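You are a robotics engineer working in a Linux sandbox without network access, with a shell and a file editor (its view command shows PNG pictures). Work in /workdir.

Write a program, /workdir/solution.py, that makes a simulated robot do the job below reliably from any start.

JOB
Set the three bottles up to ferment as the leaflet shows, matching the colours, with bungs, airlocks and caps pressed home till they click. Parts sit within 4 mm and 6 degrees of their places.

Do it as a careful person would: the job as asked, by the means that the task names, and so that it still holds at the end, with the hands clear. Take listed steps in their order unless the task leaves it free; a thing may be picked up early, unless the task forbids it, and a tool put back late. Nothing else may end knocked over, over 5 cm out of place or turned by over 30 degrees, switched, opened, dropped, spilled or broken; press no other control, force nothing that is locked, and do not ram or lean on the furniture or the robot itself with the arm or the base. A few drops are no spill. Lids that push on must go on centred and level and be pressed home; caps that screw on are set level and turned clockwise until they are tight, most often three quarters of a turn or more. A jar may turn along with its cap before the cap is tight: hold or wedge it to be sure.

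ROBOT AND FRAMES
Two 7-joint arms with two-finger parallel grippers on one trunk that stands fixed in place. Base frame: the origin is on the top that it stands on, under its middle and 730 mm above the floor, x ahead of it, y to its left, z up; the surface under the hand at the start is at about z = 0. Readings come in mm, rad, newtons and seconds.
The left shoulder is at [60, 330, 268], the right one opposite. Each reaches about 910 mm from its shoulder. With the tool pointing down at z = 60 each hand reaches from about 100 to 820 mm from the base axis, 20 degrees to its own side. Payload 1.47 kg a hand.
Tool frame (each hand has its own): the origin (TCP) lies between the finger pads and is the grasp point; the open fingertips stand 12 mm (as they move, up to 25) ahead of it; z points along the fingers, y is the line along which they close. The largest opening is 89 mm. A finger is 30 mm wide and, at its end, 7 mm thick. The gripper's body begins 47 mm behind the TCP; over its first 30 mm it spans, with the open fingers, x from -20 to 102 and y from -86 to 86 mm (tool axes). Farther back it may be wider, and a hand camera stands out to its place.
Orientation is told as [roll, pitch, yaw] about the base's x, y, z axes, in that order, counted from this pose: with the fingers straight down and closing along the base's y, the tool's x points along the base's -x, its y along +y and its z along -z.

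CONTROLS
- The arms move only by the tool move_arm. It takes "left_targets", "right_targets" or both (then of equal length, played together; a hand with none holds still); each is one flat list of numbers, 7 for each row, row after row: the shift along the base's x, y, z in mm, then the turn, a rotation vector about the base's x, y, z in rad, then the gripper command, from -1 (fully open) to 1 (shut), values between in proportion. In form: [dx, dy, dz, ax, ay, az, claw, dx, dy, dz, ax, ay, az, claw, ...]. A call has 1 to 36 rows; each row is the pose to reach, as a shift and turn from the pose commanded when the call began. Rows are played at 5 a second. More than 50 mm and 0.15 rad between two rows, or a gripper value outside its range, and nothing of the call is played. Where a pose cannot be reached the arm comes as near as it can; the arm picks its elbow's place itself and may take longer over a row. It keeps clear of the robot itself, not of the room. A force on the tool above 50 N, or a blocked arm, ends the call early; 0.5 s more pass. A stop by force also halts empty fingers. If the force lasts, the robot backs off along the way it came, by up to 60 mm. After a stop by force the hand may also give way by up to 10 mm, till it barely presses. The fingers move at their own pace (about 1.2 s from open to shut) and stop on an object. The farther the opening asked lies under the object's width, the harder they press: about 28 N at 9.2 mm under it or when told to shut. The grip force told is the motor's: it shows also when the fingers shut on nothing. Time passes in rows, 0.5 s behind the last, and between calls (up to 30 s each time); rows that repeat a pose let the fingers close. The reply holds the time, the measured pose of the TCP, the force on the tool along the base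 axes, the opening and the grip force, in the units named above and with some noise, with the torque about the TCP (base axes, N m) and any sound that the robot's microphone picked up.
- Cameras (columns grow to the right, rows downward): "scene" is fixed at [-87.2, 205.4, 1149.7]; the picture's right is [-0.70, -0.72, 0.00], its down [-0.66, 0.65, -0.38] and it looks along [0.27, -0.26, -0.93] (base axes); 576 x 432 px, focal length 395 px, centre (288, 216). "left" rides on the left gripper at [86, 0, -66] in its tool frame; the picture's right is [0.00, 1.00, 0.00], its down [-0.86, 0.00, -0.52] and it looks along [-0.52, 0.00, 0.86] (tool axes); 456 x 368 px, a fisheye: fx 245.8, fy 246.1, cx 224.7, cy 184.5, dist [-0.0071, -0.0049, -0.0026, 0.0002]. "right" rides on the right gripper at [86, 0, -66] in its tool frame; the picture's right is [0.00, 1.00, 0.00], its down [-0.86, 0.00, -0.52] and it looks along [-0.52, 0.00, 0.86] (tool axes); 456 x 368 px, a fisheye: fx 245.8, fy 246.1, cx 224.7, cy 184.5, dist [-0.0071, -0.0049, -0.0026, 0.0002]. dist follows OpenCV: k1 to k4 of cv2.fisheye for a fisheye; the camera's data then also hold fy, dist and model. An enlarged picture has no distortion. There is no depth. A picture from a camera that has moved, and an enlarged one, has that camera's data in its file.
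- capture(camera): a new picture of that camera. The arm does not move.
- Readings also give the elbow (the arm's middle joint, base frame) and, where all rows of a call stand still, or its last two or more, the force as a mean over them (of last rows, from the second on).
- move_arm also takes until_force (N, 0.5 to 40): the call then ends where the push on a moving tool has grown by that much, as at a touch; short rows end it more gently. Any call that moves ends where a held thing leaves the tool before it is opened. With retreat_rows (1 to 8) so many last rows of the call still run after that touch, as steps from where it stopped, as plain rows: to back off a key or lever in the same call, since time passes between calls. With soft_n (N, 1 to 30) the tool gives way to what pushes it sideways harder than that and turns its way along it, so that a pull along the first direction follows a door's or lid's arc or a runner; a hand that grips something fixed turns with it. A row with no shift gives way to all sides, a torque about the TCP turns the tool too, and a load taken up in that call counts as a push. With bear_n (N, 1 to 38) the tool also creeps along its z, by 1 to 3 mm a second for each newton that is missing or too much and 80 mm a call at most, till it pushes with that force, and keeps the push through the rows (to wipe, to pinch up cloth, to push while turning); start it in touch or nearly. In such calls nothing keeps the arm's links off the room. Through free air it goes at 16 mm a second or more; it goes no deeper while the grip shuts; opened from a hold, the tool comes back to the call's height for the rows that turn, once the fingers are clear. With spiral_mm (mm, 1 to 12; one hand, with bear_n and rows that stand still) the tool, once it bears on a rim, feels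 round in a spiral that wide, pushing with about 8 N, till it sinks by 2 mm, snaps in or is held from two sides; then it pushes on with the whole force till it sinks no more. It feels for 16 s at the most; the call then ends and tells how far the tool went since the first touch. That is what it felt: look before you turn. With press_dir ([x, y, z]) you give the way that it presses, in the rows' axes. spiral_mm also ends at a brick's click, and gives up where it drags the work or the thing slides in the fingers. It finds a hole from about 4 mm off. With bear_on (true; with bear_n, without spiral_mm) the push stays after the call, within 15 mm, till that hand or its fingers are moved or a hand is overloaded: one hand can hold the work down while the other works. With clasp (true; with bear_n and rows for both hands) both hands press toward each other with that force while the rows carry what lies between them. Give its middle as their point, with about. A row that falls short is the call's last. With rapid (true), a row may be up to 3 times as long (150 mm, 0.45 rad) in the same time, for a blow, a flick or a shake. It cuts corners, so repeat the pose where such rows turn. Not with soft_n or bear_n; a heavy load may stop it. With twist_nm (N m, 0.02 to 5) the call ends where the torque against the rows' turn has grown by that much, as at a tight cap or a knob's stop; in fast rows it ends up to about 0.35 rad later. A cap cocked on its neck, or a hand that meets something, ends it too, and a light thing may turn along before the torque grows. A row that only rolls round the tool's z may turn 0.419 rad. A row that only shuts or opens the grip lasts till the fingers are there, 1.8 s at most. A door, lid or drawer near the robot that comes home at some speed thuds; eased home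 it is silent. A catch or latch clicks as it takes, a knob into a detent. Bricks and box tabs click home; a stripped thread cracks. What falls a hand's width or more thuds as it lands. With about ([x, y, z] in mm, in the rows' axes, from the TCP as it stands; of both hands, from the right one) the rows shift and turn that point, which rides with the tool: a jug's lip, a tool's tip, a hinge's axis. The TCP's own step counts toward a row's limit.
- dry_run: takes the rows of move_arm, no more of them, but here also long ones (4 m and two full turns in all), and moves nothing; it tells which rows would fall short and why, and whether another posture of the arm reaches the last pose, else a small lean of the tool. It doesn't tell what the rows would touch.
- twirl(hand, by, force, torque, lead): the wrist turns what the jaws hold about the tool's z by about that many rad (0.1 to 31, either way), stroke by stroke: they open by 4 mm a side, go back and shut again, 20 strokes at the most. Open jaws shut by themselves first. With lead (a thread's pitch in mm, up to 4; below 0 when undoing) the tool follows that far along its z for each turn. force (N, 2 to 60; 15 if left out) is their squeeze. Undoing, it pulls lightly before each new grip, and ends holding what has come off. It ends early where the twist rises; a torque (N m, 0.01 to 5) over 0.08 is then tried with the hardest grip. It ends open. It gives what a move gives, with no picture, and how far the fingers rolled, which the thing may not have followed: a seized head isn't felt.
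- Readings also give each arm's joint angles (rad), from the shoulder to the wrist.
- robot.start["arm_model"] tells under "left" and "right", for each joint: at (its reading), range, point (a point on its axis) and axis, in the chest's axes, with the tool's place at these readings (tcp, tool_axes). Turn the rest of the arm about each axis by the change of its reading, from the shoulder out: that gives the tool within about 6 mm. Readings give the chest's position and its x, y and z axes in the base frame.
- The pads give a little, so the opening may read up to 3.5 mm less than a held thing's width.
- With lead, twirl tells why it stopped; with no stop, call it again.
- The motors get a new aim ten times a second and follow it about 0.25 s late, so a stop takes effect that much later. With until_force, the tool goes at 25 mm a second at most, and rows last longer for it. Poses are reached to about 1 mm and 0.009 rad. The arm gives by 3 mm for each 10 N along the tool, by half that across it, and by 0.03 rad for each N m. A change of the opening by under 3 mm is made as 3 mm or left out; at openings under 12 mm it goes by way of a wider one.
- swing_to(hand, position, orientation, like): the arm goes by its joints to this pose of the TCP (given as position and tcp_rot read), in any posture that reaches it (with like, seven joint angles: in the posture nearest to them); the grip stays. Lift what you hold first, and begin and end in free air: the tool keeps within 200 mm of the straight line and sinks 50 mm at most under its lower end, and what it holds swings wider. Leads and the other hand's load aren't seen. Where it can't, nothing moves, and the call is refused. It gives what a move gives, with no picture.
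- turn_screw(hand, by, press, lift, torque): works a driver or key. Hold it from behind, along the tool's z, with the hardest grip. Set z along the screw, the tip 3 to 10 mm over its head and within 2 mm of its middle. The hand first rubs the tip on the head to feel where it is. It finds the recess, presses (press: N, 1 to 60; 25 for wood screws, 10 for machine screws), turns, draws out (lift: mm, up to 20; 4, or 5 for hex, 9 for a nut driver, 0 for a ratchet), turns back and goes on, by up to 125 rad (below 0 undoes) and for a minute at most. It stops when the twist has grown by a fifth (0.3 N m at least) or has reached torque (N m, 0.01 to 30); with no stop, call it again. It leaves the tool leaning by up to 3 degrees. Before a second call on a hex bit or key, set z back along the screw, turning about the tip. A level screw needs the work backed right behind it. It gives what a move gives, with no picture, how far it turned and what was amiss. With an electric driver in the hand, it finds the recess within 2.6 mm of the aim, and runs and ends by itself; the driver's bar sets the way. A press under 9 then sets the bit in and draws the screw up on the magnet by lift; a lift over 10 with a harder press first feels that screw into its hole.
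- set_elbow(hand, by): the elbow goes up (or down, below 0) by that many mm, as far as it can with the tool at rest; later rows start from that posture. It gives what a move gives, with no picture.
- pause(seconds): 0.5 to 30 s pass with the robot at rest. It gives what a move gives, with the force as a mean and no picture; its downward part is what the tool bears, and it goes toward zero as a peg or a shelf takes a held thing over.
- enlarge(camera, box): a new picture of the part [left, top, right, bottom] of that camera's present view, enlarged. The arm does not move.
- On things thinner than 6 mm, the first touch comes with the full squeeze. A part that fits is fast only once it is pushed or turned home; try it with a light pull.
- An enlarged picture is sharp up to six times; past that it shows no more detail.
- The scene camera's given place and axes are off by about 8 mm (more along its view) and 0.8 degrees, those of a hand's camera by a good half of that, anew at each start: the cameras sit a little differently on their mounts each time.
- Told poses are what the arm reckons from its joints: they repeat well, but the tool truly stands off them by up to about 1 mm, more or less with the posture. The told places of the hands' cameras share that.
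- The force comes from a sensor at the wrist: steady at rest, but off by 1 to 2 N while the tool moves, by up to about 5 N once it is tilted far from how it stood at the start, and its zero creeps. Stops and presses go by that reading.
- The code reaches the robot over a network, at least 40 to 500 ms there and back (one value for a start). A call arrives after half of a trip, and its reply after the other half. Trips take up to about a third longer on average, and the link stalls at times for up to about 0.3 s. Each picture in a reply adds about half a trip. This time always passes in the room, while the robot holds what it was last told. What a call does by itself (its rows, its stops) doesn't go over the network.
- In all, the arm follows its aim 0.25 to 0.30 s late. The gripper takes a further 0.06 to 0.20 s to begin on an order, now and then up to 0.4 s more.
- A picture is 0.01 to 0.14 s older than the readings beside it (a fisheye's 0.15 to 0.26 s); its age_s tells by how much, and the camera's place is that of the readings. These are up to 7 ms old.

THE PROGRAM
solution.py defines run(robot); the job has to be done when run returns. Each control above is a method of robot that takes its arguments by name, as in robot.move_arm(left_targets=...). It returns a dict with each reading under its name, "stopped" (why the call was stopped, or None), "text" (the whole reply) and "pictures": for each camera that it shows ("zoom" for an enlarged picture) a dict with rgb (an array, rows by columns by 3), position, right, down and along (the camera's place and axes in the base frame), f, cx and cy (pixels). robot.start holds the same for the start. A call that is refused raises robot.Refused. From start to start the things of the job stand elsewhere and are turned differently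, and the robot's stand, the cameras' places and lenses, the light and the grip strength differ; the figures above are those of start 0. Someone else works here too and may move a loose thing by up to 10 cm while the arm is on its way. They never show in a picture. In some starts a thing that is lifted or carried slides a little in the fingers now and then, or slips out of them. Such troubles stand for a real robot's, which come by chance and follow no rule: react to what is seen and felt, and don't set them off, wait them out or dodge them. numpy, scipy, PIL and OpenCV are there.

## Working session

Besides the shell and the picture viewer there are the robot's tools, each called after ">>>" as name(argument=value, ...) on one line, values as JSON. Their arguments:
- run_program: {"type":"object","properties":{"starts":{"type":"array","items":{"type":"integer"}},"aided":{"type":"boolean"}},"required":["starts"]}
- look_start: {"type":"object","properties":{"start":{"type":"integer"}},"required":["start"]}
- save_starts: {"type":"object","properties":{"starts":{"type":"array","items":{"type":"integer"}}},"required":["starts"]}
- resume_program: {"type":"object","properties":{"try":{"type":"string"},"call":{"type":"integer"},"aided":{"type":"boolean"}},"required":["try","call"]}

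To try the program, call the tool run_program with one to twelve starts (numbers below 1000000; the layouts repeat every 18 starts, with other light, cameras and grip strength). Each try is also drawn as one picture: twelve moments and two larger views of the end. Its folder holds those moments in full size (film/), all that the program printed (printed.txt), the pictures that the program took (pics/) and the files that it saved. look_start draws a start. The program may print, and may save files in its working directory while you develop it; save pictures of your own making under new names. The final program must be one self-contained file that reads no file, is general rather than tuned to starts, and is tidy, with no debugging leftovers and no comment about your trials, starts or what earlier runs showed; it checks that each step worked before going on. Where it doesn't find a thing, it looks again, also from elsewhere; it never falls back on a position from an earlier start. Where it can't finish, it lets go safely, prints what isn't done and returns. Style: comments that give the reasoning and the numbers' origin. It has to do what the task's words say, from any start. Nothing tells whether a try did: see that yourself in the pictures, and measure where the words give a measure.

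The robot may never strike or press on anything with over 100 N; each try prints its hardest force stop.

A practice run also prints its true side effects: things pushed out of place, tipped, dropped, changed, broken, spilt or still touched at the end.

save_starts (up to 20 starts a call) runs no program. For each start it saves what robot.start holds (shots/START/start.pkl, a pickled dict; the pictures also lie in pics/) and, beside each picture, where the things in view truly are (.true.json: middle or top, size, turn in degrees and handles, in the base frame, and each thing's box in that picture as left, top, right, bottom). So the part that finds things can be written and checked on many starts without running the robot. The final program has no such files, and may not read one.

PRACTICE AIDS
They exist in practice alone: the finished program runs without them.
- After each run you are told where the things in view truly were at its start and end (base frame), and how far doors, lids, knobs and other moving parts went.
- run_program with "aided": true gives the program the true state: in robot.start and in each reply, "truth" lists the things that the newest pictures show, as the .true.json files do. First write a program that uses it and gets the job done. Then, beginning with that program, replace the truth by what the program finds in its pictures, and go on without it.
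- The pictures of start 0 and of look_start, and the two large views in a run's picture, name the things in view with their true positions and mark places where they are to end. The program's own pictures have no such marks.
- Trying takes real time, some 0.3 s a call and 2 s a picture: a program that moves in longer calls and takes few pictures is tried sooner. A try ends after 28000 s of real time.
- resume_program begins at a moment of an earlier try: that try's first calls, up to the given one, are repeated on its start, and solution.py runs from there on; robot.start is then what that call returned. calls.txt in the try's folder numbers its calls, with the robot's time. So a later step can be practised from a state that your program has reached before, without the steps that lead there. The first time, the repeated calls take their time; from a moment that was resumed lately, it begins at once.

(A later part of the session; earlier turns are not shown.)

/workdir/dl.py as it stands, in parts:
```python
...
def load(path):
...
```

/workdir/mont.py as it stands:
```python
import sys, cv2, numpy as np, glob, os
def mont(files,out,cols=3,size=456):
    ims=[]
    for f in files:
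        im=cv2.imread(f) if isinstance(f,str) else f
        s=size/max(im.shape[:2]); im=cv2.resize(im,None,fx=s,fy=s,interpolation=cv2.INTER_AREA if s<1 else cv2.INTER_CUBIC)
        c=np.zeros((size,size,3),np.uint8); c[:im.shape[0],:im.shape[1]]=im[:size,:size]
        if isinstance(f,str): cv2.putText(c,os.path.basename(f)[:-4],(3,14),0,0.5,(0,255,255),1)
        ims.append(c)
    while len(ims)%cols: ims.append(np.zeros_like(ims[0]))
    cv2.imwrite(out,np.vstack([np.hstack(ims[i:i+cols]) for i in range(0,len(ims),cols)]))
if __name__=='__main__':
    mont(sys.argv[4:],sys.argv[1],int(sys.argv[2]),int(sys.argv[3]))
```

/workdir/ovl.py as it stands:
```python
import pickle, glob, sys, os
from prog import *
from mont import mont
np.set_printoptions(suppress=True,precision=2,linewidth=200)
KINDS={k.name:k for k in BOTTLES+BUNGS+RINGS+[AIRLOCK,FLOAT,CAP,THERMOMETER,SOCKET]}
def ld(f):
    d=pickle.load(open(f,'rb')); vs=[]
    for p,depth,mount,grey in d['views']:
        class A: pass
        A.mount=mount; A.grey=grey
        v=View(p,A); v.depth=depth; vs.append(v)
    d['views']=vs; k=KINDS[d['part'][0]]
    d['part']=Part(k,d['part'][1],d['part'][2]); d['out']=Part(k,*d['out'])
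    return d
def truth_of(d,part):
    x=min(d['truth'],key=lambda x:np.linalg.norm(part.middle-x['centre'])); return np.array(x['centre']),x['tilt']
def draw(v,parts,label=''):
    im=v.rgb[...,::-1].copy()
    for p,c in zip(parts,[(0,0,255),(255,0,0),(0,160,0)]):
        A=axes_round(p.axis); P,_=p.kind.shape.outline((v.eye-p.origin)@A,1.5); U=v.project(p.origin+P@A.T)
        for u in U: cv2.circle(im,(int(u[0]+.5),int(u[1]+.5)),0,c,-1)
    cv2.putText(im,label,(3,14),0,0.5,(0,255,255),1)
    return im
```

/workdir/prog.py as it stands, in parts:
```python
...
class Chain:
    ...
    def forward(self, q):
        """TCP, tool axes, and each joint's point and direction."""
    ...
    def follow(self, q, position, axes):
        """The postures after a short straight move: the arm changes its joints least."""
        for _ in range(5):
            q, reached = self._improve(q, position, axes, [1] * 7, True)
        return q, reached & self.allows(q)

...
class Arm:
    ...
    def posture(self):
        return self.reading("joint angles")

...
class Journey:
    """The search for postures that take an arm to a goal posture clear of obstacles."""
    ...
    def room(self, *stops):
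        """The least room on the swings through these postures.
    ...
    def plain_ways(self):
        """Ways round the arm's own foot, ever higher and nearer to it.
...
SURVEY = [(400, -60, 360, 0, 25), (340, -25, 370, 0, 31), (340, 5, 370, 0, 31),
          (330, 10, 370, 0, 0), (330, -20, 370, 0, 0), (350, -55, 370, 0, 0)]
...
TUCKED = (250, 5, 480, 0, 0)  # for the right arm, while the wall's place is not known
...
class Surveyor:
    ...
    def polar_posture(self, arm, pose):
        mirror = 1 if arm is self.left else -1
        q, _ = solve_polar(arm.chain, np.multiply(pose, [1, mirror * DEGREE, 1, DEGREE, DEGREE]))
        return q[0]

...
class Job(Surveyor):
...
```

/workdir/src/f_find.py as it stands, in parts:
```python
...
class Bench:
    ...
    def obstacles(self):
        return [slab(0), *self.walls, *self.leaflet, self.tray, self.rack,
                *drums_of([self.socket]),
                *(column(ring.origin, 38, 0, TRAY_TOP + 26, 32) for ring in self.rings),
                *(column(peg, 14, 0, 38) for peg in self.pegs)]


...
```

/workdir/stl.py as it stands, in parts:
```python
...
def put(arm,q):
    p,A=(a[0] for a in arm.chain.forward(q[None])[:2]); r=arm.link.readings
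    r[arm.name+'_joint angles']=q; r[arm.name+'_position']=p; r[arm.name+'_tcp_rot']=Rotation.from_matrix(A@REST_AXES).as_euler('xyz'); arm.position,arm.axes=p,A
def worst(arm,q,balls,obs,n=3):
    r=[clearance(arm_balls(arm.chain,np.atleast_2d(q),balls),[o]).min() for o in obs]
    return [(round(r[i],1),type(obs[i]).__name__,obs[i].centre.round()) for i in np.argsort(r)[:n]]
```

```bash
cd /workdir; cat runs/030_start340/log.txt | cut -c1-220 | head -50; echo; grep -n -B7 -A2 "fell short" runs/030_start341/log.txt | cut -c1-260 | head -50; echo; grep -n -B7 -A2 "fell short" runs/030_start348/log.txt | cut -c1-260 | head -24
```

```text
[1] L move [ 0.   0.  91.4] rot 0.0 uf=None t=1.3 at [390.4  29.2 380.6] w=88.8 g=0.1 F=[-0.1, -0.1, -0.2]  
[2] R move [  0.    0.  110.2] rot 0.0 uf=None t=2.7 at [ 487.5 -375.   380.6] w=88.8 g=0.2 F=[-0.1, 0.0, -0.2]  
[3] R swing to [ 309.2 -351.7  480. ] t=6.7 at [ 309.1 -351.5  480.3] w=88.8 g=0.1 F=[0.0, -0.2, -0.3]  
[3] WINDING 6s None
[3] MISHAP in survey the left arm has no clear way
[3] == recover 0s None
[4] L move [0. 0. 0.] rot 0.0 uf=None t=14.0 at [390.4  29.5 380.5] w=88.8 g=0.1 F=[0.2, -0.2, -0.2]  
[5] R move [0. 0. 0.] rot 0.0 uf=None t=14.9 at [ 309.2 -351.4  480.2] w=88.8 g=0.0 F=[0.1, -0.3, 0.0]  
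[5] WINDING 6s None
[5] MISHAP in survey the left arm has no clear way
[5] == recover 0s None
[6] L move [0. 0. 0.] rot 0.0 uf=None t=22.5 at [390.4  29.5 380.5] w=88.8 g=0.0 F=[0.1, -0.2, -0.1]  
[7] R move [0. 0. 0.] rot 0.0 uf=None t=23.5 at [ 309.2 -351.4  480.3] w=88.8 g=0.0 F=[0.0, -0.2, -0.3]  
[7] WINDING 6s None
[7] MISHAP in survey the left arm has no clear way
[7] == recover 0s None
[8] L move [0. 0. 0.] rot 0.0 uf=None t=31.1 at [390.4  29.5 380.5] w=88.8 g=0.0 F=[0.1, -0.3, -0.1]  
[9] R move [0. 0. 0.] rot 0.0 uf=None t=32.1 at [ 309.2 -351.4  480.3] w=88.8 g=0.1 F=[-0.1, 0.1, 0.0]  
[9] WINDING 6s None
[9] MISHAP in survey the left arm has no clear way
[9] == recover 0s None
[10] L move [0. 0. 0.] rot 0.0 uf=None t=39.3 at [390.4  29.5 380.5] w=88.8 g=0.1 F=[0.1, -0.3, 0.0]  
[11] R move [0. 0. 0.] rot 0.0 uf=None t=40.3 at [ 309.2 -351.4  480.2] w=88.8 g=0.1 F=[-0.1, -0.1, -0.3]  
[11] WINDING 5s None
[11] MISHAP in survey the left arm has no clear way
[11] == recover 0s None
[12] L move [0. 0. 0.] rot 0.0 uf=None t=47.0 at [390.4  29.4 380.5] w=88.8 g=0.1 F=[0.1, -0.3, -0.2]  
[13] R move [0. 0. 0.] rot 0.0 uf=None t=48.0 at [ 309.2 -351.4  480.3] w=88.8 g=0.1 F=[-0.1, -0.3, -0.2]  
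[13] WINDING 6s None
[13] MISHAP in survey the left arm has no clear way
[13] == recover 0s None
[14] L move [0. 0. 0.] rot 0.0 uf=None t=54.8 at [390.4  29.5 380.5] w=88.8 g=0.0 F=[0.2, -0.2, -0.1]  
[15] R move [0. 0. 0.] rot 0.0 uf=None t=55.8 at [ 309.2 -351.4  480.2] w=88.8 g=0.0 F=[0.1, 0.0, -0.2]  
[15] WINDING 6s None
[15] MISHAP in survey the left arm has no clear way
[15] == recover 0s None
[16] L move [0. 0. 0.] rot 0.0 uf=None t=62.9 at [390.4  29.5 380.5] w=88.8 g=0.0 F=[0.1, -0.3, 0.0]  
[17] R move [0. 0. 0.] rot 0.0 uf=None t=63.9 at [ 309.2 -351.4  480.3] w=88.8 g=0.3 F=[-0.1, 0.1, -0.3]  
[17] WINDING 6s None
[17] MISHAP in survey the left arm has no clear way
[17] == recover 0s None
[18] L move [0. 0. 0.] rot 0.0 uf=None t=70.8 at [390.4  29.5 380.5] w=88.8 g=0.1 F=[-0.1, -0.2, -0.1]  
[19] R move [0. 0. 0.] rot 0.0 uf=None t=71.8 at [ 309.2 -351.4  480.2] w=88.8 g=0.0 F=[0.0, 0.1, 0.0]  
[19] WINDING 5s None
[19] MISHAP in survey the left arm has no clear way
[19] == recover 0s None
[20] L move [0. 0. 0.] rot 0.0 uf=None t=78.4 at [390.4  29.5 380.5] w=88.8 g=0.0 F=[-0.1, -0.2, -0.1]  
[21] R move [0. 0. 0.] rot 0.0 uf=None t=79.4 at [ 309.2 -351.4  480.2] w=88.8 g=0.2 F=[0.1, 0.1, 0.0]  
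[21] WINDING 9s None
[21] MISHAP in survey the left arm has no clear way

748-[552] L swing to [249.5 658.5 540. ] t=1081.5 at [249.1 658.6 539.7] w=47.3 g=0.0 F=[-0.3, -0.3, 0.7]  
749-[553] L swing to [525.4 441.7 402.2] t=1083.5 at [526.4 440.4 401.4] w=47.3 g=0.0 F=[0.5, 0.2, 0.0]  
750-[554] L swing to [544.5  15.  264.4] t=1085.3 at [543.4  14.1 263.6] w=47.3 g=0.1 F=[0.6, 0.5, -0.6]  
751-[555] L swing to [ 182.7 -335.8  126.6] t=1087.4 at [ 183.  -336.1  126.3] w=47.3 g=0.1 F=[1.2, 0.8, -1.4]  
752-[556] L move [0. 0. 0.] rot 0.0 uf=None t=1088.5 at [ 183.  -336.1  126.4] w=47.3 g=0.0 F=[1.4, 0.6, -1.1]  
753-[557]   FIT review cap sup 0.99 d=[-0.2 -1.  -0.1] dang=0.0 o=[ 180.6 -338.7    0.7] tilt=0.0 
754-[558] L move [ -0.2  -0.9 -72.9] rot 0.0 uf=None t=1090.3 at [ 183.  -335.5  102.4] w=47.3 g=0.1 F=[1.6, 0.7, -1.2]  
755:[558] MISHAP in fetch the left arm fell short of a pose
756-[559] L move [ 0.   0.  24.2] rot 0.0 uf=None t=1091.7 at [ 182.6 -335.8  126.2] w=47.3 g=0.1 F=[1.5, 0.8, -1.1]  
757-[560] L move [0. 0. 0.] rot 0.0 uf=None t=1093.4 at [ 182.6 -335.8  126. ] w=88.5 g=0.0 F=[1.6, 0.6, -1.2]  
--
760-[561] == next_move 1s left cap [ 180.6 -338.7    8.2] -> 1 [389.8  99.8 239.5] cost 11.6 head/tilt [array([-135.,   30.]), array([90., 30.])] contact 7.5 hc 1.0
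761-[562] L move [0. 0. 0.] rot 0.0 uf=None t=1099.7 at [ 182.6 -335.7  126.2] w=47.9 g=0.0 F=[1.6, 0.7, -1.1]  
762-[563] L swing to [ 182.8 -336.8  126.5] t=1105.0 at [ 182.5 -336.6  126.2] w=47.9 g=0.0 F=[1.4, 0.8, -1.4]  
763-[564] L swing to [ 182.7 -336.7  126.5] t=1106.2 at [ 182.4 -336.6  126.3] w=47.9 g=0.1 F=[1.5, 0.6, -1.2]  
764-[565] L move [0. 0. 0.] rot 0.0 uf=None t=1107.3 at [ 182.6 -336.6  126.2] w=47.9 g=0.1 F=[1.5, 0.6, -1.3]  
765-[566]   FIT review cap sup 0.97 d=[-0.1 -0.6 -0. ] dang=0.0 o=[ 180.5 -339.3    0.7] tilt=0.0 
766-[567] L move [ -0.2  -0.6 -72.8] rot 0.0 uf=None t=1109.1 at [ 182.9 -336.7  101.3] w=47.9 g=0.1 F=[1.8, 0.6, -1.2]  
767:[567] MISHAP in fetch the left arm fell short of a pose
768-[568] L move [ 0.   0.  25.2] rot 0.0 uf=None t=1110.8 at [ 183.  -337.   127.6] w=47.9 g=0.1 F=[1.4, 0.8, -1.2]  
769-[569] L move [0. 0. 0.] rot 0.0 uf=None t=1112.5 at [ 183.  -337.   127.4] w=88.8 g=0.1 F=[1.5, 0.7, -1.2]  

188-[191]   FIT measure_load cider bottle sup 0.39 d=[-0.7 -0.3  0.1] dang=0.5 o=[389.3  99.9  55.2] tilt=0.5 
189-[191]   FIT measure_load cider bottle sup 0.37 d=[-0.6 -0.3  0. ] dang=0.0 o=[390.  100.1  55.1] tilt=0.2 
190-[191]   FIT measure_load cider bottle sup 0.70 d=[-1.4 -0.   3.2] dang=1.0 o=[387.9 100.4  58.4] tilt=1.0 
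191-[191]   FIT measure_seat yellow ring sup 0.86 d=[-0.   0.1 -0.1] dang=0.0 o=[390.4 100.5  18.9] tilt=0.0 
192-[192] L move [ -9.2   0.7 -11.2] rot 1.0 uf=None t=252.3 at [392.1  98.9 203.7] w=32.8 g=24.9 F=[1.5, 1.0, 3.3]  
193-[193] L move [-1.3 -0.2 -2.4] rot 0.0 uf=None t=253.4 at [391.5  98.7 203.9] w=32.8 g=25.3 F=[2.2, 2.5, 6.9]  
194-[194] L move [-1.2 -0.1 -2.5] rot 0.0 uf=None t=254.4 at [391.9  98.5 203.8] w=32.8 g=24.7 F=[2.5, 3.4, 11.4]  
195:[194] MISHAP in insert the left arm fell short of a pose
196-[195] L move [ 0.   0.  51.2] rot 0.0 uf=None t=256.1 at [387.6  98.6 246. ] w=32.8 g=25.4 F=[0.0, 0.2, -4.9]  
197-[196] L swing to [387.6  98.8 400. ] t=257.6 at [388.3  99.3 399.8] w=32.8 g=25.2 F=[-0.2, 0.1, -4.9]  
```

View /workdir/runs/030_start340/film.png

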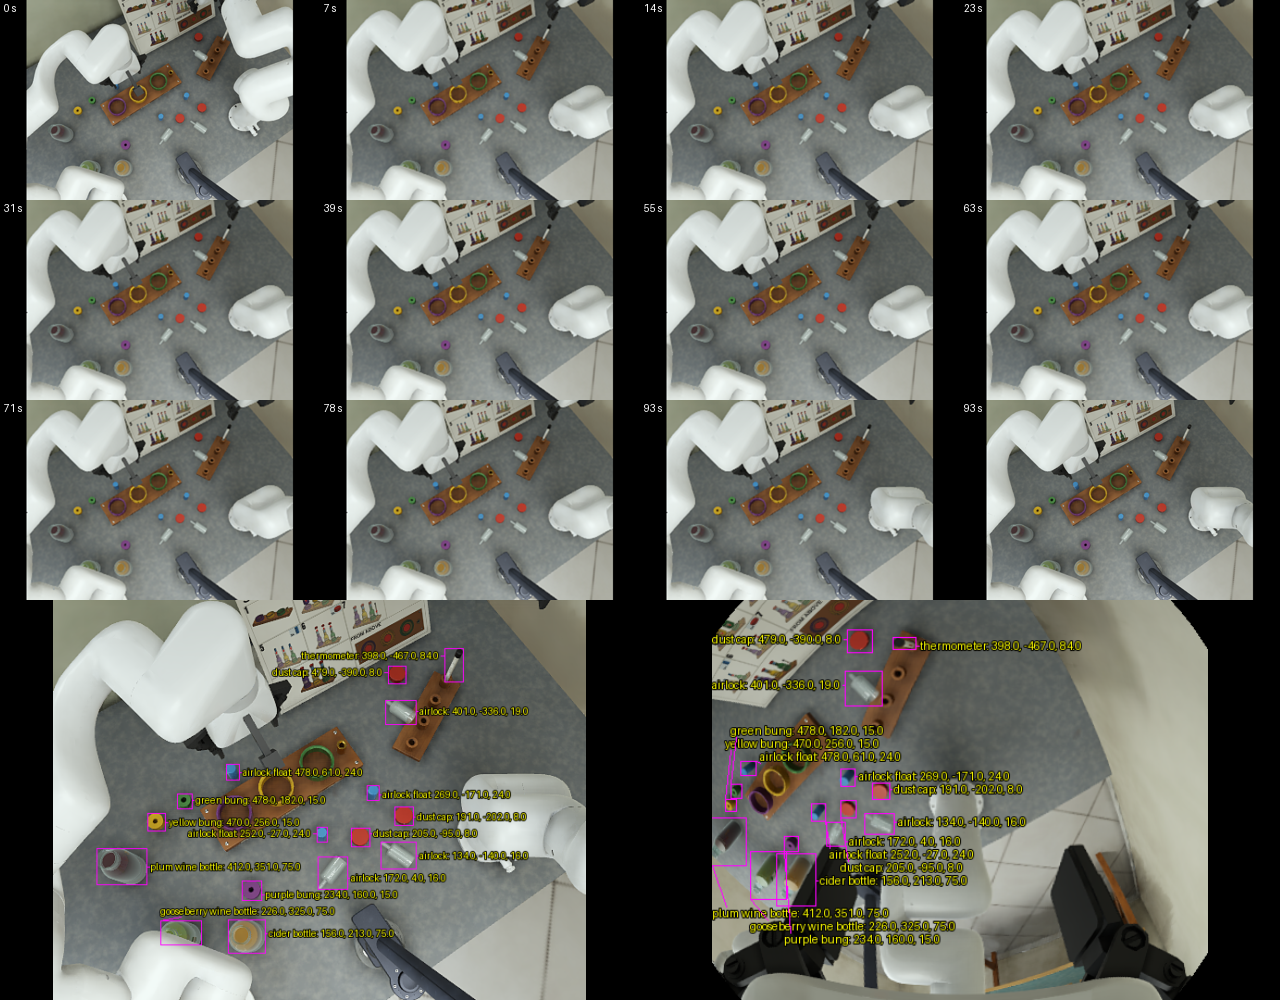

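```bash
cd /workdir; export OMP_NUM_THREADS=1; grep -h END runs/030_*/log.txt; cat stl.py; cat > t40.py <<'E'
import pickle,glob,sys
from prog import *
np.set_printoptions(suppress=True,precision=2,linewidth=200)
for f in sorted(glob.glob('runs/0[23]*/st/start.pkl')):
    S=pickle.load(open(f,'rb')); print(f.split('/')[1],np.array(S['left_joint angles']),np.array(S['left_position']),np.array(S['right_joint angles']),np.array(S['right_position']))
E
python3 t40.py | cut -c1-220
```

```text
[22] END real 120 MB 90
[626] END real 1126 MB 707
[613] END real 780 MB 652
[745] END real 1081 MB 656
[663] END real 934 MB 659
import pickle
from ovl import *
def state(run,n):
    D=pickle.load(open(f'/workdir/runs/{run}/st/{n:03d}.pkl','rb')); S=pickle.load(open(f'/workdir/runs/{run}/st/start.pkl','rb'))
    class R: start=S; Refused=Exception
    s=Job(R); s.link.readings.update(D['readings']); un=lambda t:Part(KINDS[t[0]],*t[1:])
    for a,d in zip(s.arms,D['arms']): a.__dict__.update(d)
    b=Bench([un(t) for t in D['rings']],[a.chain.foot for a in s.arms]); b.socket=un(D['socket']); b.pegs=D['pegs']; b.rack,*b.leaflet=[Box(*x) for x in D['boxes']]
    s.scene=Scene(s.arms,b); s.scene.loose=[un(t) for t in D['loose']]; s.scene.stacks=[[un(t) for t in st] for st in D['stacks']]
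    return s
def put(arm,q):
    p,A=(a[0] for a in arm.chain.forward(q[None])[:2]); r=arm.link.readings
    r[arm.name+'_joint angles']=q; r[arm.name+'_position']=p; r[arm.name+'_tcp_rot']=Rotation.from_matrix(A@REST_AXES).as_euler('xyz'); arm.position,arm.axes=p,A
def worst(arm,q,balls,obs,n=3):
    r=[clearance(arm_balls(arm.chain,np.atleast_2d(q),balls),[o]).min() for o in obs]
    return [(round(r[i],1),type(obs[i]).__name__,obs[i].centre.round()) for i in np.argsort(r)[:n]]
020_start0 [ 0.39  0.1   0.25  1.91 -0.03  1.15 -2.48] [461.8  33.7 236.7] [-1.24 -0.31  0.72  2.03  0.21  1.35  2.55] [ 439.1 -493.   311.8]
020_start200 [ 0.84 -0.1   0.1   1.75  0.01  1.49 -2.19] [318.6 -35.7 366.5] [-1.14 -0.24  0.75  2.12  0.18  1.2   2.68] [ 461.6 -463.1  263.5]
020_start202 [ 0.44  0.15  0.28  1.52 -0.04  1.47 -2.43] [463.    0.8 344.6] [-1.04 -0.55  0.58  2.26  0.29  1.37  2.54] [ 391.6 -437.6  297.2]
020_start205 [ 0.7  -0.19 -0.01  2.07 -0.    1.27 -2.46] [386.3  63.5 290.3] [-1.07 -0.49  0.58  2.08  0.26  1.48  2.58] [ 405.6 -437.9  344.4]
020_start215 [ 0.73 -0.17 -0.24  2.05 -0.04  1.25 -2.64] [442.5 136.1 286.1] [ 1.33 -0.68 -0.79  2.23 -0.47  1.44 -2.41] [ 399.1 -232.9  297.2]
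021_start300 [ 0.7  -0.19 -0.23  2.1  -0.04  1.23 -2.65] [440.1 143.9 276.7] [ 1.82 -0.68 -1.51  1.81 -0.69  1.42 -2.69] [ 558.6 -353.5  259.3]
021_start303 [ 0.69 -0.26  0.15  1.91  0.04  1.49 -2.31] [319.7  25.7 367.2] [-0.94 -0.61  0.43  2.24  0.24  1.47  2.54] [ 361.5 -439.1  328.5]
022_start300 [-1.   -0.25 -0.04  1.66 -0.01  1.73  0.01] [250.  658.9 449.9] [-0.6  -0.6  -0.    1.83 -0.    1.91  0.01] [ 264.4 -473.   480. ]
023_start300 [ 0.7  -0.19 -0.23  2.1  -0.04  1.23 -2.65] [440.1 143.9 276.7] [ 1.82 -0.68 -1.51  1.81 -0.69  1.42 -2.69] [ 558.6 -353.5  259.3]
024_start301 [ 0.57 -0.15  0.14  2.02  0.02  1.27 -2.44] [389.   44.3 291.4] [ 1.24 -0.49 -0.96  2.18 -0.41  1.29 -2.67] [ 457.5 -286.6  266.6]
024_start306 [ 0.6   0.19  0.14  1.55 -0.02  1.4  -2.41] [462.1 -21.  318. ] [-0.92 -0.68  0.49  2.22  0.3   1.54  2.6 ] [ 362.2 -392.1  341.9]
024_start309 [ 1.07 -0.51 -0.43  2.2  -0.21  1.42 -2.41] [358.7 157.7 324.4] [ 1.4  -0.54 -0.87  2.24 -0.42  1.29 -2.42] [ 417.4 -199.7  263.6]
024_start312 [ 0.65 -0.42 -0.29  2.25 -0.13  1.3  -2.73] [404.7 225.6 290.8] [ 1.08 -0.44 -0.41  2.15 -0.18  1.4  -2.41] [ 366.3 -138.6  324.4]
024_start314 [ 0.79  0.14  0.11  1.5  -0.02  1.5  -2.24] [385.2 -69.1 358.6] [-0.92 -0.62  0.43  2.23  0.25  1.49  2.56] [ 361.3 -428.3  335.3]
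025_start313 [ 0.54  0.17  0.18  1.51 -0.03  1.46 -2.42] [463.2  -8.8 339.4] [ 1.26 -0.91 -0.67  2.2  -0.52  1.71 -2.41] [ 356.8 -295.2  349. ]
025_start319 [ 0.45  0.04  0.15  1.91 -0.01  1.19 -2.53] [459.7  54.  258.3] [ 1.32 -0.71 -0.73  2.12 -0.45  1.59 -2.43] [ 390.3 -248.8  345.4]
025_start320 [ 0.41  0.08  0.24  1.71 -0.02  1.35 -2.48] [462.5  26.7 309.6] [ 1.22 -0.92 -0.67  2.26 -0.52  1.67 -2.43] [ 354.1 -298.   329.8]
025_start322 [ 0.74 -0.29  0.09  1.94  0.02  1.49 -2.32] [317.9  38.1 366.9] [ 1.28 -0.89 -0.67  2.16 -0.51  1.73 -2.41] [ 359.5 -291.2  358.7]
025_start323 [ 0.47 -0.06  0.07  2.01  0.    1.19 -2.6 ] [453.7  93.5 261.4] [ 1.26 -0.8  -0.72  2.24 -0.49  1.56 -2.43] [ 377.9 -266.9  318.7]
026_start325 [ 0.65 -0.13  0.07  2.    0.01  1.26 -2.42] [390.   37.  288.7] [ 1.29 -0.73 -0.72  2.16 -0.46  1.57 -2.44] [ 387.4 -252.5  334.7]
026_start327 [ 0.68 -0.24 -0.25  2.2  -0.06  1.18 -2.68] [431.5 166.6 259. ] [ 1.4  -0.56 -0.81  2.11 -0.4   1.45 -2.42] [ 415.7 -204.1  317.9]
026_start329 [ 0.55  0.18  0.18  1.5  -0.03  1.46 -2.41] [462.4 -12.6 339.8] [-0.91 -0.75  0.52  2.21  0.35  1.61  2.64] [ 355.  -358.4  354. ]
026_start330 [ 0.55 -0.42 -0.33  2.29 -0.14  1.26 -2.85] [415.1 273.9 276.1] [ 1.08 -0.44 -0.42  2.15 -0.18  1.4  -2.41] [ 366.9 -137.5  323. ]
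026_start333 [-0.87 -0.45  0.59  2.18  0.25  1.35  2.76] [428.5 383.8 301.9] [-0.01  0.04  0.62  1.91 -0.02  1.2  -2.52] [459.5 -55.4 260.4]
027_start334 [ 0.92 -0.48 -0.74  2.17 -0.33  1.35 -2.83] [439.6 325.1 295. ] [ 0.72 -0.14 -0.21  2.02 -0.03  1.26 -2.62] [ 446.2 -121.2  287.2]
027_start335 [ 1.07 -0.42 -0.39  2.08 -0.16  1.45 -2.42] [368.  134.2 344.4] [ 1.11 -0.53 -0.44  2.09 -0.22  1.54 -2.4 ] [ 354.4 -166.6  363. ]
027_start339 [ 0.49  0.16  0.22  1.53 -0.04  1.46 -2.43] [462.6  -2.3 341.3] [-1.15 -0.38  0.6   2.11  0.22  1.36  2.52] [ 414.4 -491.5  310.8]
027_start344 [ 0.34  0.36  0.39  1.47 -0.14  1.34 -2.4 ] [516.1 -19.5 274.1] [ 1.13 -0.94 -0.6   2.22 -0.48  1.74 -2.48] [ 337.8 -316.3  356.1]
027_start346 [ 0.61  0.22  0.14  1.46 -0.03  1.47 -2.4 ] [461.9 -28.5 337.2] [-1.11 -0.4   0.53  2.21  0.21  1.29  2.47] [ 394.1 -504.9  284.7]
028_start331 [ 0.28  0.35  0.41  1.45 -0.14  1.38 -2.44] [526.    1.1 290.2] [-1.04 -0.31  0.74  2.04  0.21  1.34  2.77] [ 466.8 -408.1  306. ]
028_start332 [ 0.76  0.06  0.09  1.72 -0.01  1.37 -2.29] [389.2 -40.6 317.2] [-0.9  -0.62  0.43  2.2   0.25  1.51  2.58] [ 365.2 -420.6  343. ]
028_start336 [ 1.06 -0.36 -0.38  2.09 -0.14  1.4  -2.42] [374.2 115.3 327.7] [ 1.4  -0.53 -0.88  2.24 -0.42  1.29 -2.42] [ 418.7 -197.1  263.5]
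028_start337 [ 0.78 -0.29 -0.13  2.14 -0.04  1.29 -2.48] [378.7  99.5 296.5] [ 1.28 -0.78 -0.76  2.29 -0.51  1.49 -2.41] [ 383.6 -258.7  296.4]
028_start338 [ 0.23  0.17  0.41  1.66 -0.07  1.32 -2.49] [493.5  32.  291.7] [ 1.24 -0.85 -0.71  2.27 -0.52  1.58 -2.42] [ 369.1 -279.6  314.9]
029_start338 [ 0.23  0.17  0.41  1.66 -0.07  1.32 -2.49] [493.5  32.  291.7] [ 1.24 -0.85 -0.71  2.27 -0.52  1.58 -2.42] [ 369.1 -279.6  314.9]
030_start340 [-0.65  0.95  1.95  1.91 -0.87  1.67 -1.72] [390.7  29.6 288.6] [-1.43 -0.45  1.13  2.07  0.42  1.29  2.69] [ 487.4 -375.3  269.8]
030_start341 [ 0.81 -0.2  -0.11  1.93 -0.02  1.41 -2.44] [386.   65.4 339.9] [ 1.15 -0.71 -0.82  2.29 -0.51  1.4  -2.59] [ 408.8 -304.   275.4]
030_start342 [ 0.53  0.22  0.23  1.62 -0.05  1.31 -2.37] [462.1 -32.2 280.5] [-1.08 -0.44  0.58  2.02  0.23  1.5   2.57] [ 411.6 -454.4  354.8]
030_start348 [ 0.91 -0.58 -0.32  2.17 -0.17  1.53 -2.49] [343.3 189.7 355. ] [ 1.01 -0.44 -0.35  2.05 -0.15  1.51 -2.44] [ 363.8 -144.1  362.3]
030_start350 [ 0.54  0.16  0.18  1.59 -0.03  1.4  -2.42] [462.7  -7.  318.2] [-1.13 -0.42  0.48  2.08  0.19  1.45  2.43] [ 381.3 -515.3  339.7]
```

```bash
cd /workdir; export OMP_NUM_THREADS=1; cat > t41.py <<'E'
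from stl import *
S=pickle.load(open('runs/030_start340/st/start.pkl','rb'))
class R: start=S; Refused=Exception
j=Job(R); a=j.left
print(a.chain.limits.T, S['left_elbow'])
q=a.posture[None]; p,A,_,_=a.chain.forward(q)
for z in np.linspace(p[0,2],380,6): q,ok=a.chain.follow(q,np.array([[*p[0,:2],z]]),A)
print(q,ok); put(a,q[0]); put(j.right,j.polar_posture(j.right,TUCKED))
goal=j.polar_posture(a,SURVEY[0]); print(goal)
J=Journey(a,goal,j.obstacles(a))
print('near',[(type(o).__name__,o.centre.round(),r) for o,r in J.near])
for st in J.plain_ways():
    print(len(st),round(J.room(J.start,*st),1))
for s in np.linspace(0,1,9):
    qq=J.start+s*(goal-J.start); P,AA,pts,_=a.chain.forward(qq[None]); print(s,P[0],pts[0,3],worst(a,qq,J.balls,j.obstacles(a),2))
E
python3 t41.py | cut -c1-260
```

```text
[[-3.05 -2.02 -3.05 -0.05 -3.05 -1.66 -3.05]
 [ 3.05  2.06  3.05  3.16  3.05  3.11  3.05]] [271.1, 428.1, 452.9]
[[-0.57  0.84  2.02  1.64 -0.77  1.85 -1.78]] [ True]
[ 1.05 -0.61  0.    2.36 -0.    0.95  0.  ]
near []
1 -103.7
2 -77.1
2 -103.7
3 -77.1
2 -77.0
2 -84.8
3 -77.0
2 -77.1
2 -103.7
3 -77.1
2 -77.0
2 -84.8
3 -77.0
2 -67.8
2 -86.9
3 -67.8
2 -67.8
2 -67.7
3 -67.8
2 -35.8
2 -59.0
3 -35.8
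2 -35.7
2 -39.0
3 -35.7
2 -9.0
2 -32.1
3 -9.0
2 -8.9
2 -9.4
3 -8.9
0.0 [391.16  30.44 380.  ] [255.9  400.28 481.34] [(np.float64(30.0), 'Box', array([  -0.,   -0., -210.])), (np.float64(30.0), 'Box', array([    0, -1060,     0]))]
0.125 [337.56 -21.12 307.66] [238.06 344.13 506.57] [(np.float64(-4.1), 'Box', array([  -0.,   -0., -210.])), (np.float64(30.0), 'Box', array([    0, -1060,     0]))]
0.25 [297.97 -38.4  250.79] [204.   301.49 527.33] [(np.float64(-66.5), 'Box', array([  -0.,   -0., -210.])), (np.float64(30.0), 'Box', array([    0, -1060,     0]))]
0.375 [276.94 -37.65 217.88] [159.07 276.8  543.93] [(np.float64(-99.6), 'Box', array([  -0.,   -0., -210.])), (np.float64(30.0), 'Box', array([    0, -1060,     0]))]
0.5 [270.31 -32.05 211.6 ] [109.46 272.63 556.15] [(np.float64(-99.8), 'Box', array([  -0.,   -0., -210.])), (np.float64(30.0), 'Box', array([    0, -1060,     0]))]
0.625 [270.19 -28.21 229.61] [ 61.96 289.59 563.16] [(np.float64(-81.9), 'Box', array([  -0.,   -0., -210.])), (np.float64(30.0), 'Box', array([    0, -1060,     0]))]
0.75 [269.74 -26.44 266.01] [ 23.54 325.99 563.64] [(np.float64(-50.5), 'Box', array([  -0.,   -0., -210.])), (np.float64(30.0), 'Box', array([    0, -1060,     0]))]
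0.875 [266.01 -23.48 312.63] [  0.66 377.63 556.02] [(np.float64(-3.3), 'Box', array([  -0.,   -0., -210.])), (np.float64(30.0), 'Box', array([    0, -1060,     0]))]
1.0 [260.2  -16.31 360.  ] [ -1.74 437.71 538.81] [(np.float64(30.0), 'Box', array([  -0.,   -0., -210.])), (np.float64(30.0), 'Box', array([    0, -1060,     0]))]
```

```bash
cd /workdir; grep -E "^\[(17[6-9]|18[0-9]|19[0-9]|20[0-3])\]" runs/030_start348/log.txt | cut -c1-200; cd runs/030_start348/ov; ls | grep -E "^1[89].*jpg"; python3 ../../../mont.py /workdir/v.png 3 500 $(ls | grep -E "^1[89].*load.*jpg")
```

```text
[176] L move [ 0.   0.  -9.9] rot 0.0 uf=12 t=232.2 at [395.8  97.6 180.1] w=32.8 g=24.6 F=[-0.1, 1.0, -2.7] STOP stopped in row 4 (left hand): the force on the tool changed by as much as was asked; t
[177] L move [-0.4  2.4 31. ] rot 0.0 uf=None t=233.7 at [395.2 100.2 211.1] w=32.8 g=25.0 F=[-0.1, 0.2, -5.0]  
[178]   FIT measure_load cider bottle sup 0.68 d=[ 0.2  1.1 -0.1] dang=0.3 o=[390.5 101.7  54.9] tilt=0.2 
[178]   FIT measure_load cider bottle sup 0.67 d=[-0.9  1.2  0.5] dang=1.3 o=[390.8 101.7  55.5] tilt=1.3 
[178]   FIT measure_seat yellow ring sup 0.93 d=[-0.  -0.1 -0.2] dang=0.0 o=[390.4 100.4  18.8] tilt=0.0 
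[179] L move [-6.1 -1.3 -7.9] rot 0.0 uf=None t=235.0 at [389.4  98.5 203.6] w=32.8 g=24.9 F=[0.6, 0.1, -3.9]  
[180] L move [-0.5  0.4 -0.2] rot 0.0 uf=None t=236.1 at [389.3  98.7 203.6] w=32.8 g=26.1 F=[0.8, -0.2, -3.5]  
[181] L move [-0.6  0.3 -0.2] rot 0.0 uf=None t=237.2 at [388.6  99.3 203.9] w=32.8 g=25.4 F=[0.7, -0.5, -3.2]  
[182] L move [  0.    0.  -33.6] rot 0.0 uf=5 t=240.0 at [388.7  99.4 179.9] w=32.8 g=24.9 F=[0.9, 0.3, -3.2] STOP stopped in row 11 (left hand): the force on the tool changed by as much as was asked;
[183] L move [ 0.   0.  -9.7] rot 0.0 uf=12 t=241.6 at [388.9  99.3 179.9] w=32.8 g=24.9 F=[0.9, 0.0, -2.6] STOP stopped in row 4 (left hand): the force on the tool changed by as much as was asked; th
[184] L move [ 6.7 -0.5 31.3] rot 0.7 uf=None t=243.0 at [394.3  99.  211. ] w=32.8 g=25.6 F=[-0.1, 0.1, -4.9]  
[185]   FIT measure_load cider bottle sup 0.42 d=[0.2 1.  0.1] dang=0.4 o=[389.1 101.4  54.9] tilt=0.1 
[185]   FIT measure_load cider bottle sup 0.38 d=[-0.   0.9  0.1] dang=0.0 o=[388.5 101.1  54.9] tilt=0.3 
[185]   FIT measure_load cider bottle sup 0.67 d=[1.5 0.2 0.1] dang=3.6 o=[394.7 100.3  55.1] tilt=3.4 
[185]   FIT measure_seat yellow ring sup 0.88 d=[ 0.   0.  -0.1] dang=0.0 o=[390.4 100.4  18.9] tilt=0.0 
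[186] L move [10.9 -0.5 -8.3] rot 3.4 uf=None t=244.4 at [405.9  98.8 203. ] w=32.8 g=24.8 F=[-1.4, 0.4, -3.4]  
[187] L move [-0.3 -0.6 -0.2] rot 0.0 uf=None t=245.5 at [405.7  97.6 202.4] w=32.8 g=25.3 F=[-0.7, 0.3, -4.1]  
[188] L move [  0.    0.  -32.7] rot 0.0 uf=5 t=248.1 at [405.   97.8 180.9] w=32.8 g=25.1 F=[-0.6, 0.2, -2.9] STOP stopped in row 10 (left hand): the force on the tool changed by as much as was asked
[189] L move [  0.    0.  -11.2] rot 0.0 uf=12 t=249.5 at [405.2  97.4 180.9] w=32.8 g=25.4 F=[-0.4, 0.2, -2.8] STOP stopped in row 4 (left hand): the force on the tool changed by as much as was asked
[190] L move [-5.9  0.6 29.8] rot 0.0 uf=None t=250.9 at [399.5  98.  210.8] w=32.8 g=24.8 F=[-0.1, 0.1, -4.8]  
[191]   FIT measure_load cider bottle sup 0.39 d=[-0.7 -0.3  0.1] dang=0.5 o=[389.3  99.9  55.2] tilt=0.5 
[191]   FIT measure_load cider bottle sup 0.37 d=[-0.6 -0.3  0. ] dang=0.0 o=[390.  100.1  55.1] tilt=0.2 
[191]   FIT measure_load cider bottle sup 0.70 d=[-1.4 -0.   3.2] dang=1.0 o=[387.9 100.4  58.4] tilt=1.0 
[191]   FIT measure_seat yellow ring sup 0.86 d=[-0.   0.1 -0.1] dang=0.0 o=[390.4 100.5  18.9] tilt=0.0 
[192] L move [ -9.2   0.7 -11.2] rot 1.0 uf=None t=252.3 at [392.1  98.9 203.7] w=32.8 g=24.9 F=[1.5, 1.0, 3.3]  
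[193] L move [-1.3 -0.2 -2.4] rot 0.0 uf=None t=253.4 at [391.5  98.7 203.9] w=32.8 g=25.3 F=[2.2, 2.5, 6.9]  
[194] L move [-1.2 -0.1 -2.5] rot 0.0 uf=None t=254.4 at [391.9  98.5 203.8] w=32.8 g=24.7 F=[2.5, 3.4, 11.4]  
[194] MISHAP in insert the left arm fell short of a pose
[195] L move [ 0.   0.  51.2] rot 0.0 uf=None t=256.1 at [387.6  98.6 246. ] w=32.8 g=25.4 F=[0.0, 0.2, -4.9]  
[196] L swing to [387.6  98.8 400. ] t=257.6 at [388.3  99.3 399.8] w=32.8 g=25.2 F=[-0.2, 0.1, -4.9]  
[197] L swing to [481.  322.9 221. ] t=259.2 at [481.  323.1 220.4] w=32.8 g=25.2 F=[-0.2, 0.0, -4.8]  
[198] L move [  8.6   1.4 -32.4] rot 8.9 uf=4 t=261.4 at [489.8 324.3 188.2] w=32.8 g=24.8 F=[-0.1, -0.1, -5.1]  
[199] L move [ -0.6   0.2 -39.2] rot 0.0 uf=4 t=263.8 at [490.2 324.2 161.5] w=32.8 g=24.8 F=[-0.3, 0.4, -3.0] STOP stopped in row 9 (left hand): the force on the tool changed by as much as was asked;
[200] L move [0. 0. 0.] rot 0.0 uf=None t=264.9 at [489.2 323.9 161.9] w=42.4 g=0.0 F=[-0.1, 0.0, -0.4]  
[201] L move [ 0.   0.  59.5] rot 0.0 uf=None t=266.6 at [489.2 324.6 221.2] w=42.4 g=0.1 F=[-0.2, 0.0, -0.1]  
[201] == set_down 5s None
[202] L move [0. 0. 0.] rot 0.0 uf=None t=268.2 at [489.2 324.6 221. ] w=88.8 g=0.1 F=[-0.1, 0.1, -0.2]  
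[202] == recover 10s None
[202] == next_move 1s left gooseberry bottle [649.9 275.6  75.5] -> 2 [390.2  -4.3  93. ] cost 1.7 head/tilt [array([15.,  0.]), array([0., 0.])] contact 141 hc 0.0
[203] L move [0. 0. 0.] rot 0.0 uf=None t=270.5 at [489.2 324.6 221. ] w=38.4 g=0.0 F=[-0.2, 0.2, -0.1]  
185_e_load_bottle.jpg
185_e_load_bottle_b.jpg
185_e_seat_ring.jpg
191_e_load_bottle.jpg
191_e_load_bottle_b.jpg
191_e_seat_ring.jpg
```

View /workdir/v.png

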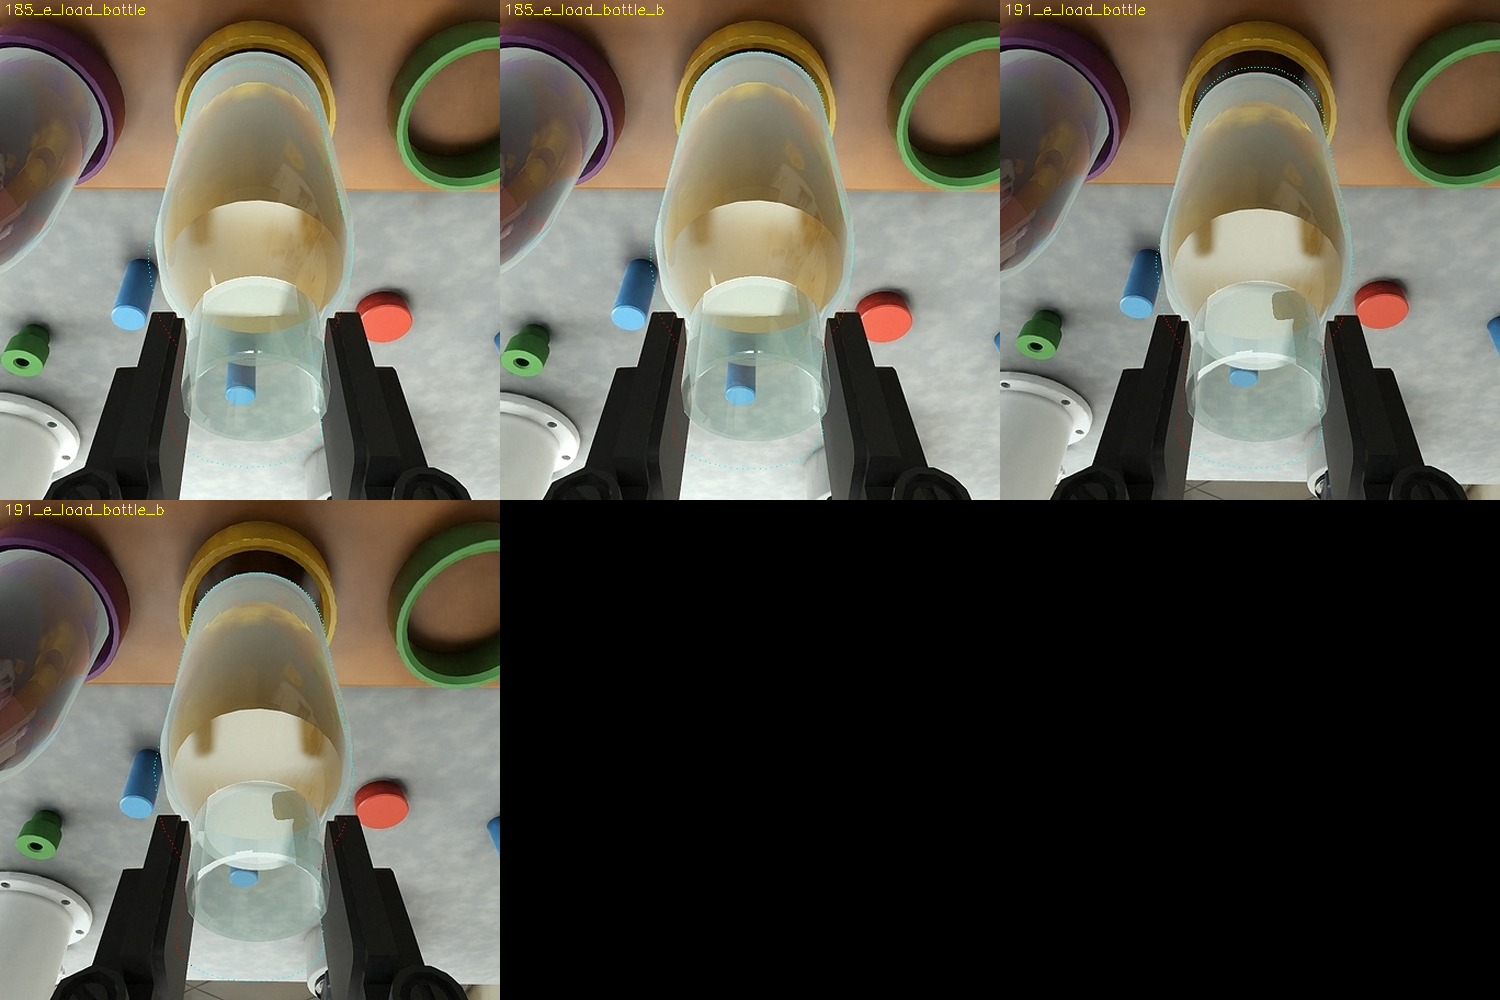

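>>> save_starts(starts=[1000,1001,1002,1003,1004,1005,1006,1007,1008,1009,1010,1011,1012,1013,1014,1015,1016,1017,1018,1019])

```text
shots/1000: start.pkl, pics/000_scene.true.json, pics/000_right.true.json, pics/000_left.true.json
shots/1001: start.pkl, pics/000_scene.true.json, pics/000_right.true.json, pics/000_left.true.json
shots/1002: start.pkl, pics/000_scene.true.json, pics/000_right.true.json, pics/000_left.true.json
shots/1003: start.pkl, pics/000_scene.true.json, pics/000_right.true.json, pics/000_left.true.json
shots/1004: start.pkl, pics/000_scene.true.json, pics/000_right.true.json, pics/000_left.true.json
shots/1005: start.pkl, pics/000_scene.true.json, pics/000_right.true.json, pics/000_left.true.json
shots/1006: start.pkl, pics/000_scene.true.json, pics/000_right.true.json, pics/000_left.true.json
shots/1007: start.pkl, pics/000_scene.true.json, pics/000_right.true.json, pics/000_left.true.json
shots/1008: start.pkl, pics/000_scene.true.json, pics/000_right.true.json, pics/000_left.true.json
shots/1009: start.pkl, pics/000_scene.true.json, pics/000_right.true.json, pics/000_left.true.json
shots/1010: start.pkl, pics/000_scene.true.json, pics/000_right.true.json, pics/000_left.true.json
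shots/1011: start.pkl, pics/000_scene.true.json, pics/000_right.true.json, pics/000_left.true.json
shots/1012: start.pkl, pics/000_scene.true.json, pics/000_right.true.json, pics/000_left.true.json
shots/1013: start.pkl, pics/000_scene.true.json, pics/000_right.true.json, pics/000_left.true.json
shots/1014: start.pkl, pics/000_scene.true.json, pics/000_right.true.json, pics/000_left.true.json
shots/1015: start.pkl, pics/000_scene.true.json, pics/000_right.true.json, pics/000_left.true.json
shots/1016: start.pkl, pics/000_scene.true.json, pics/000_right.true.json, pics/000_left.true.json
shots/1017: start.pkl, pics/000_scene.true.json, pics/000_right.true.json, pics/000_left.true.json
shots/1018: start.pkl, pics/000_scene.true.json, pics/000_right.true.json, pics/000_left.true.json
shots/1019: start.pkl, pics/000_scene.true.json, pics/000_right.true.json, pics/000_left.true.json
```

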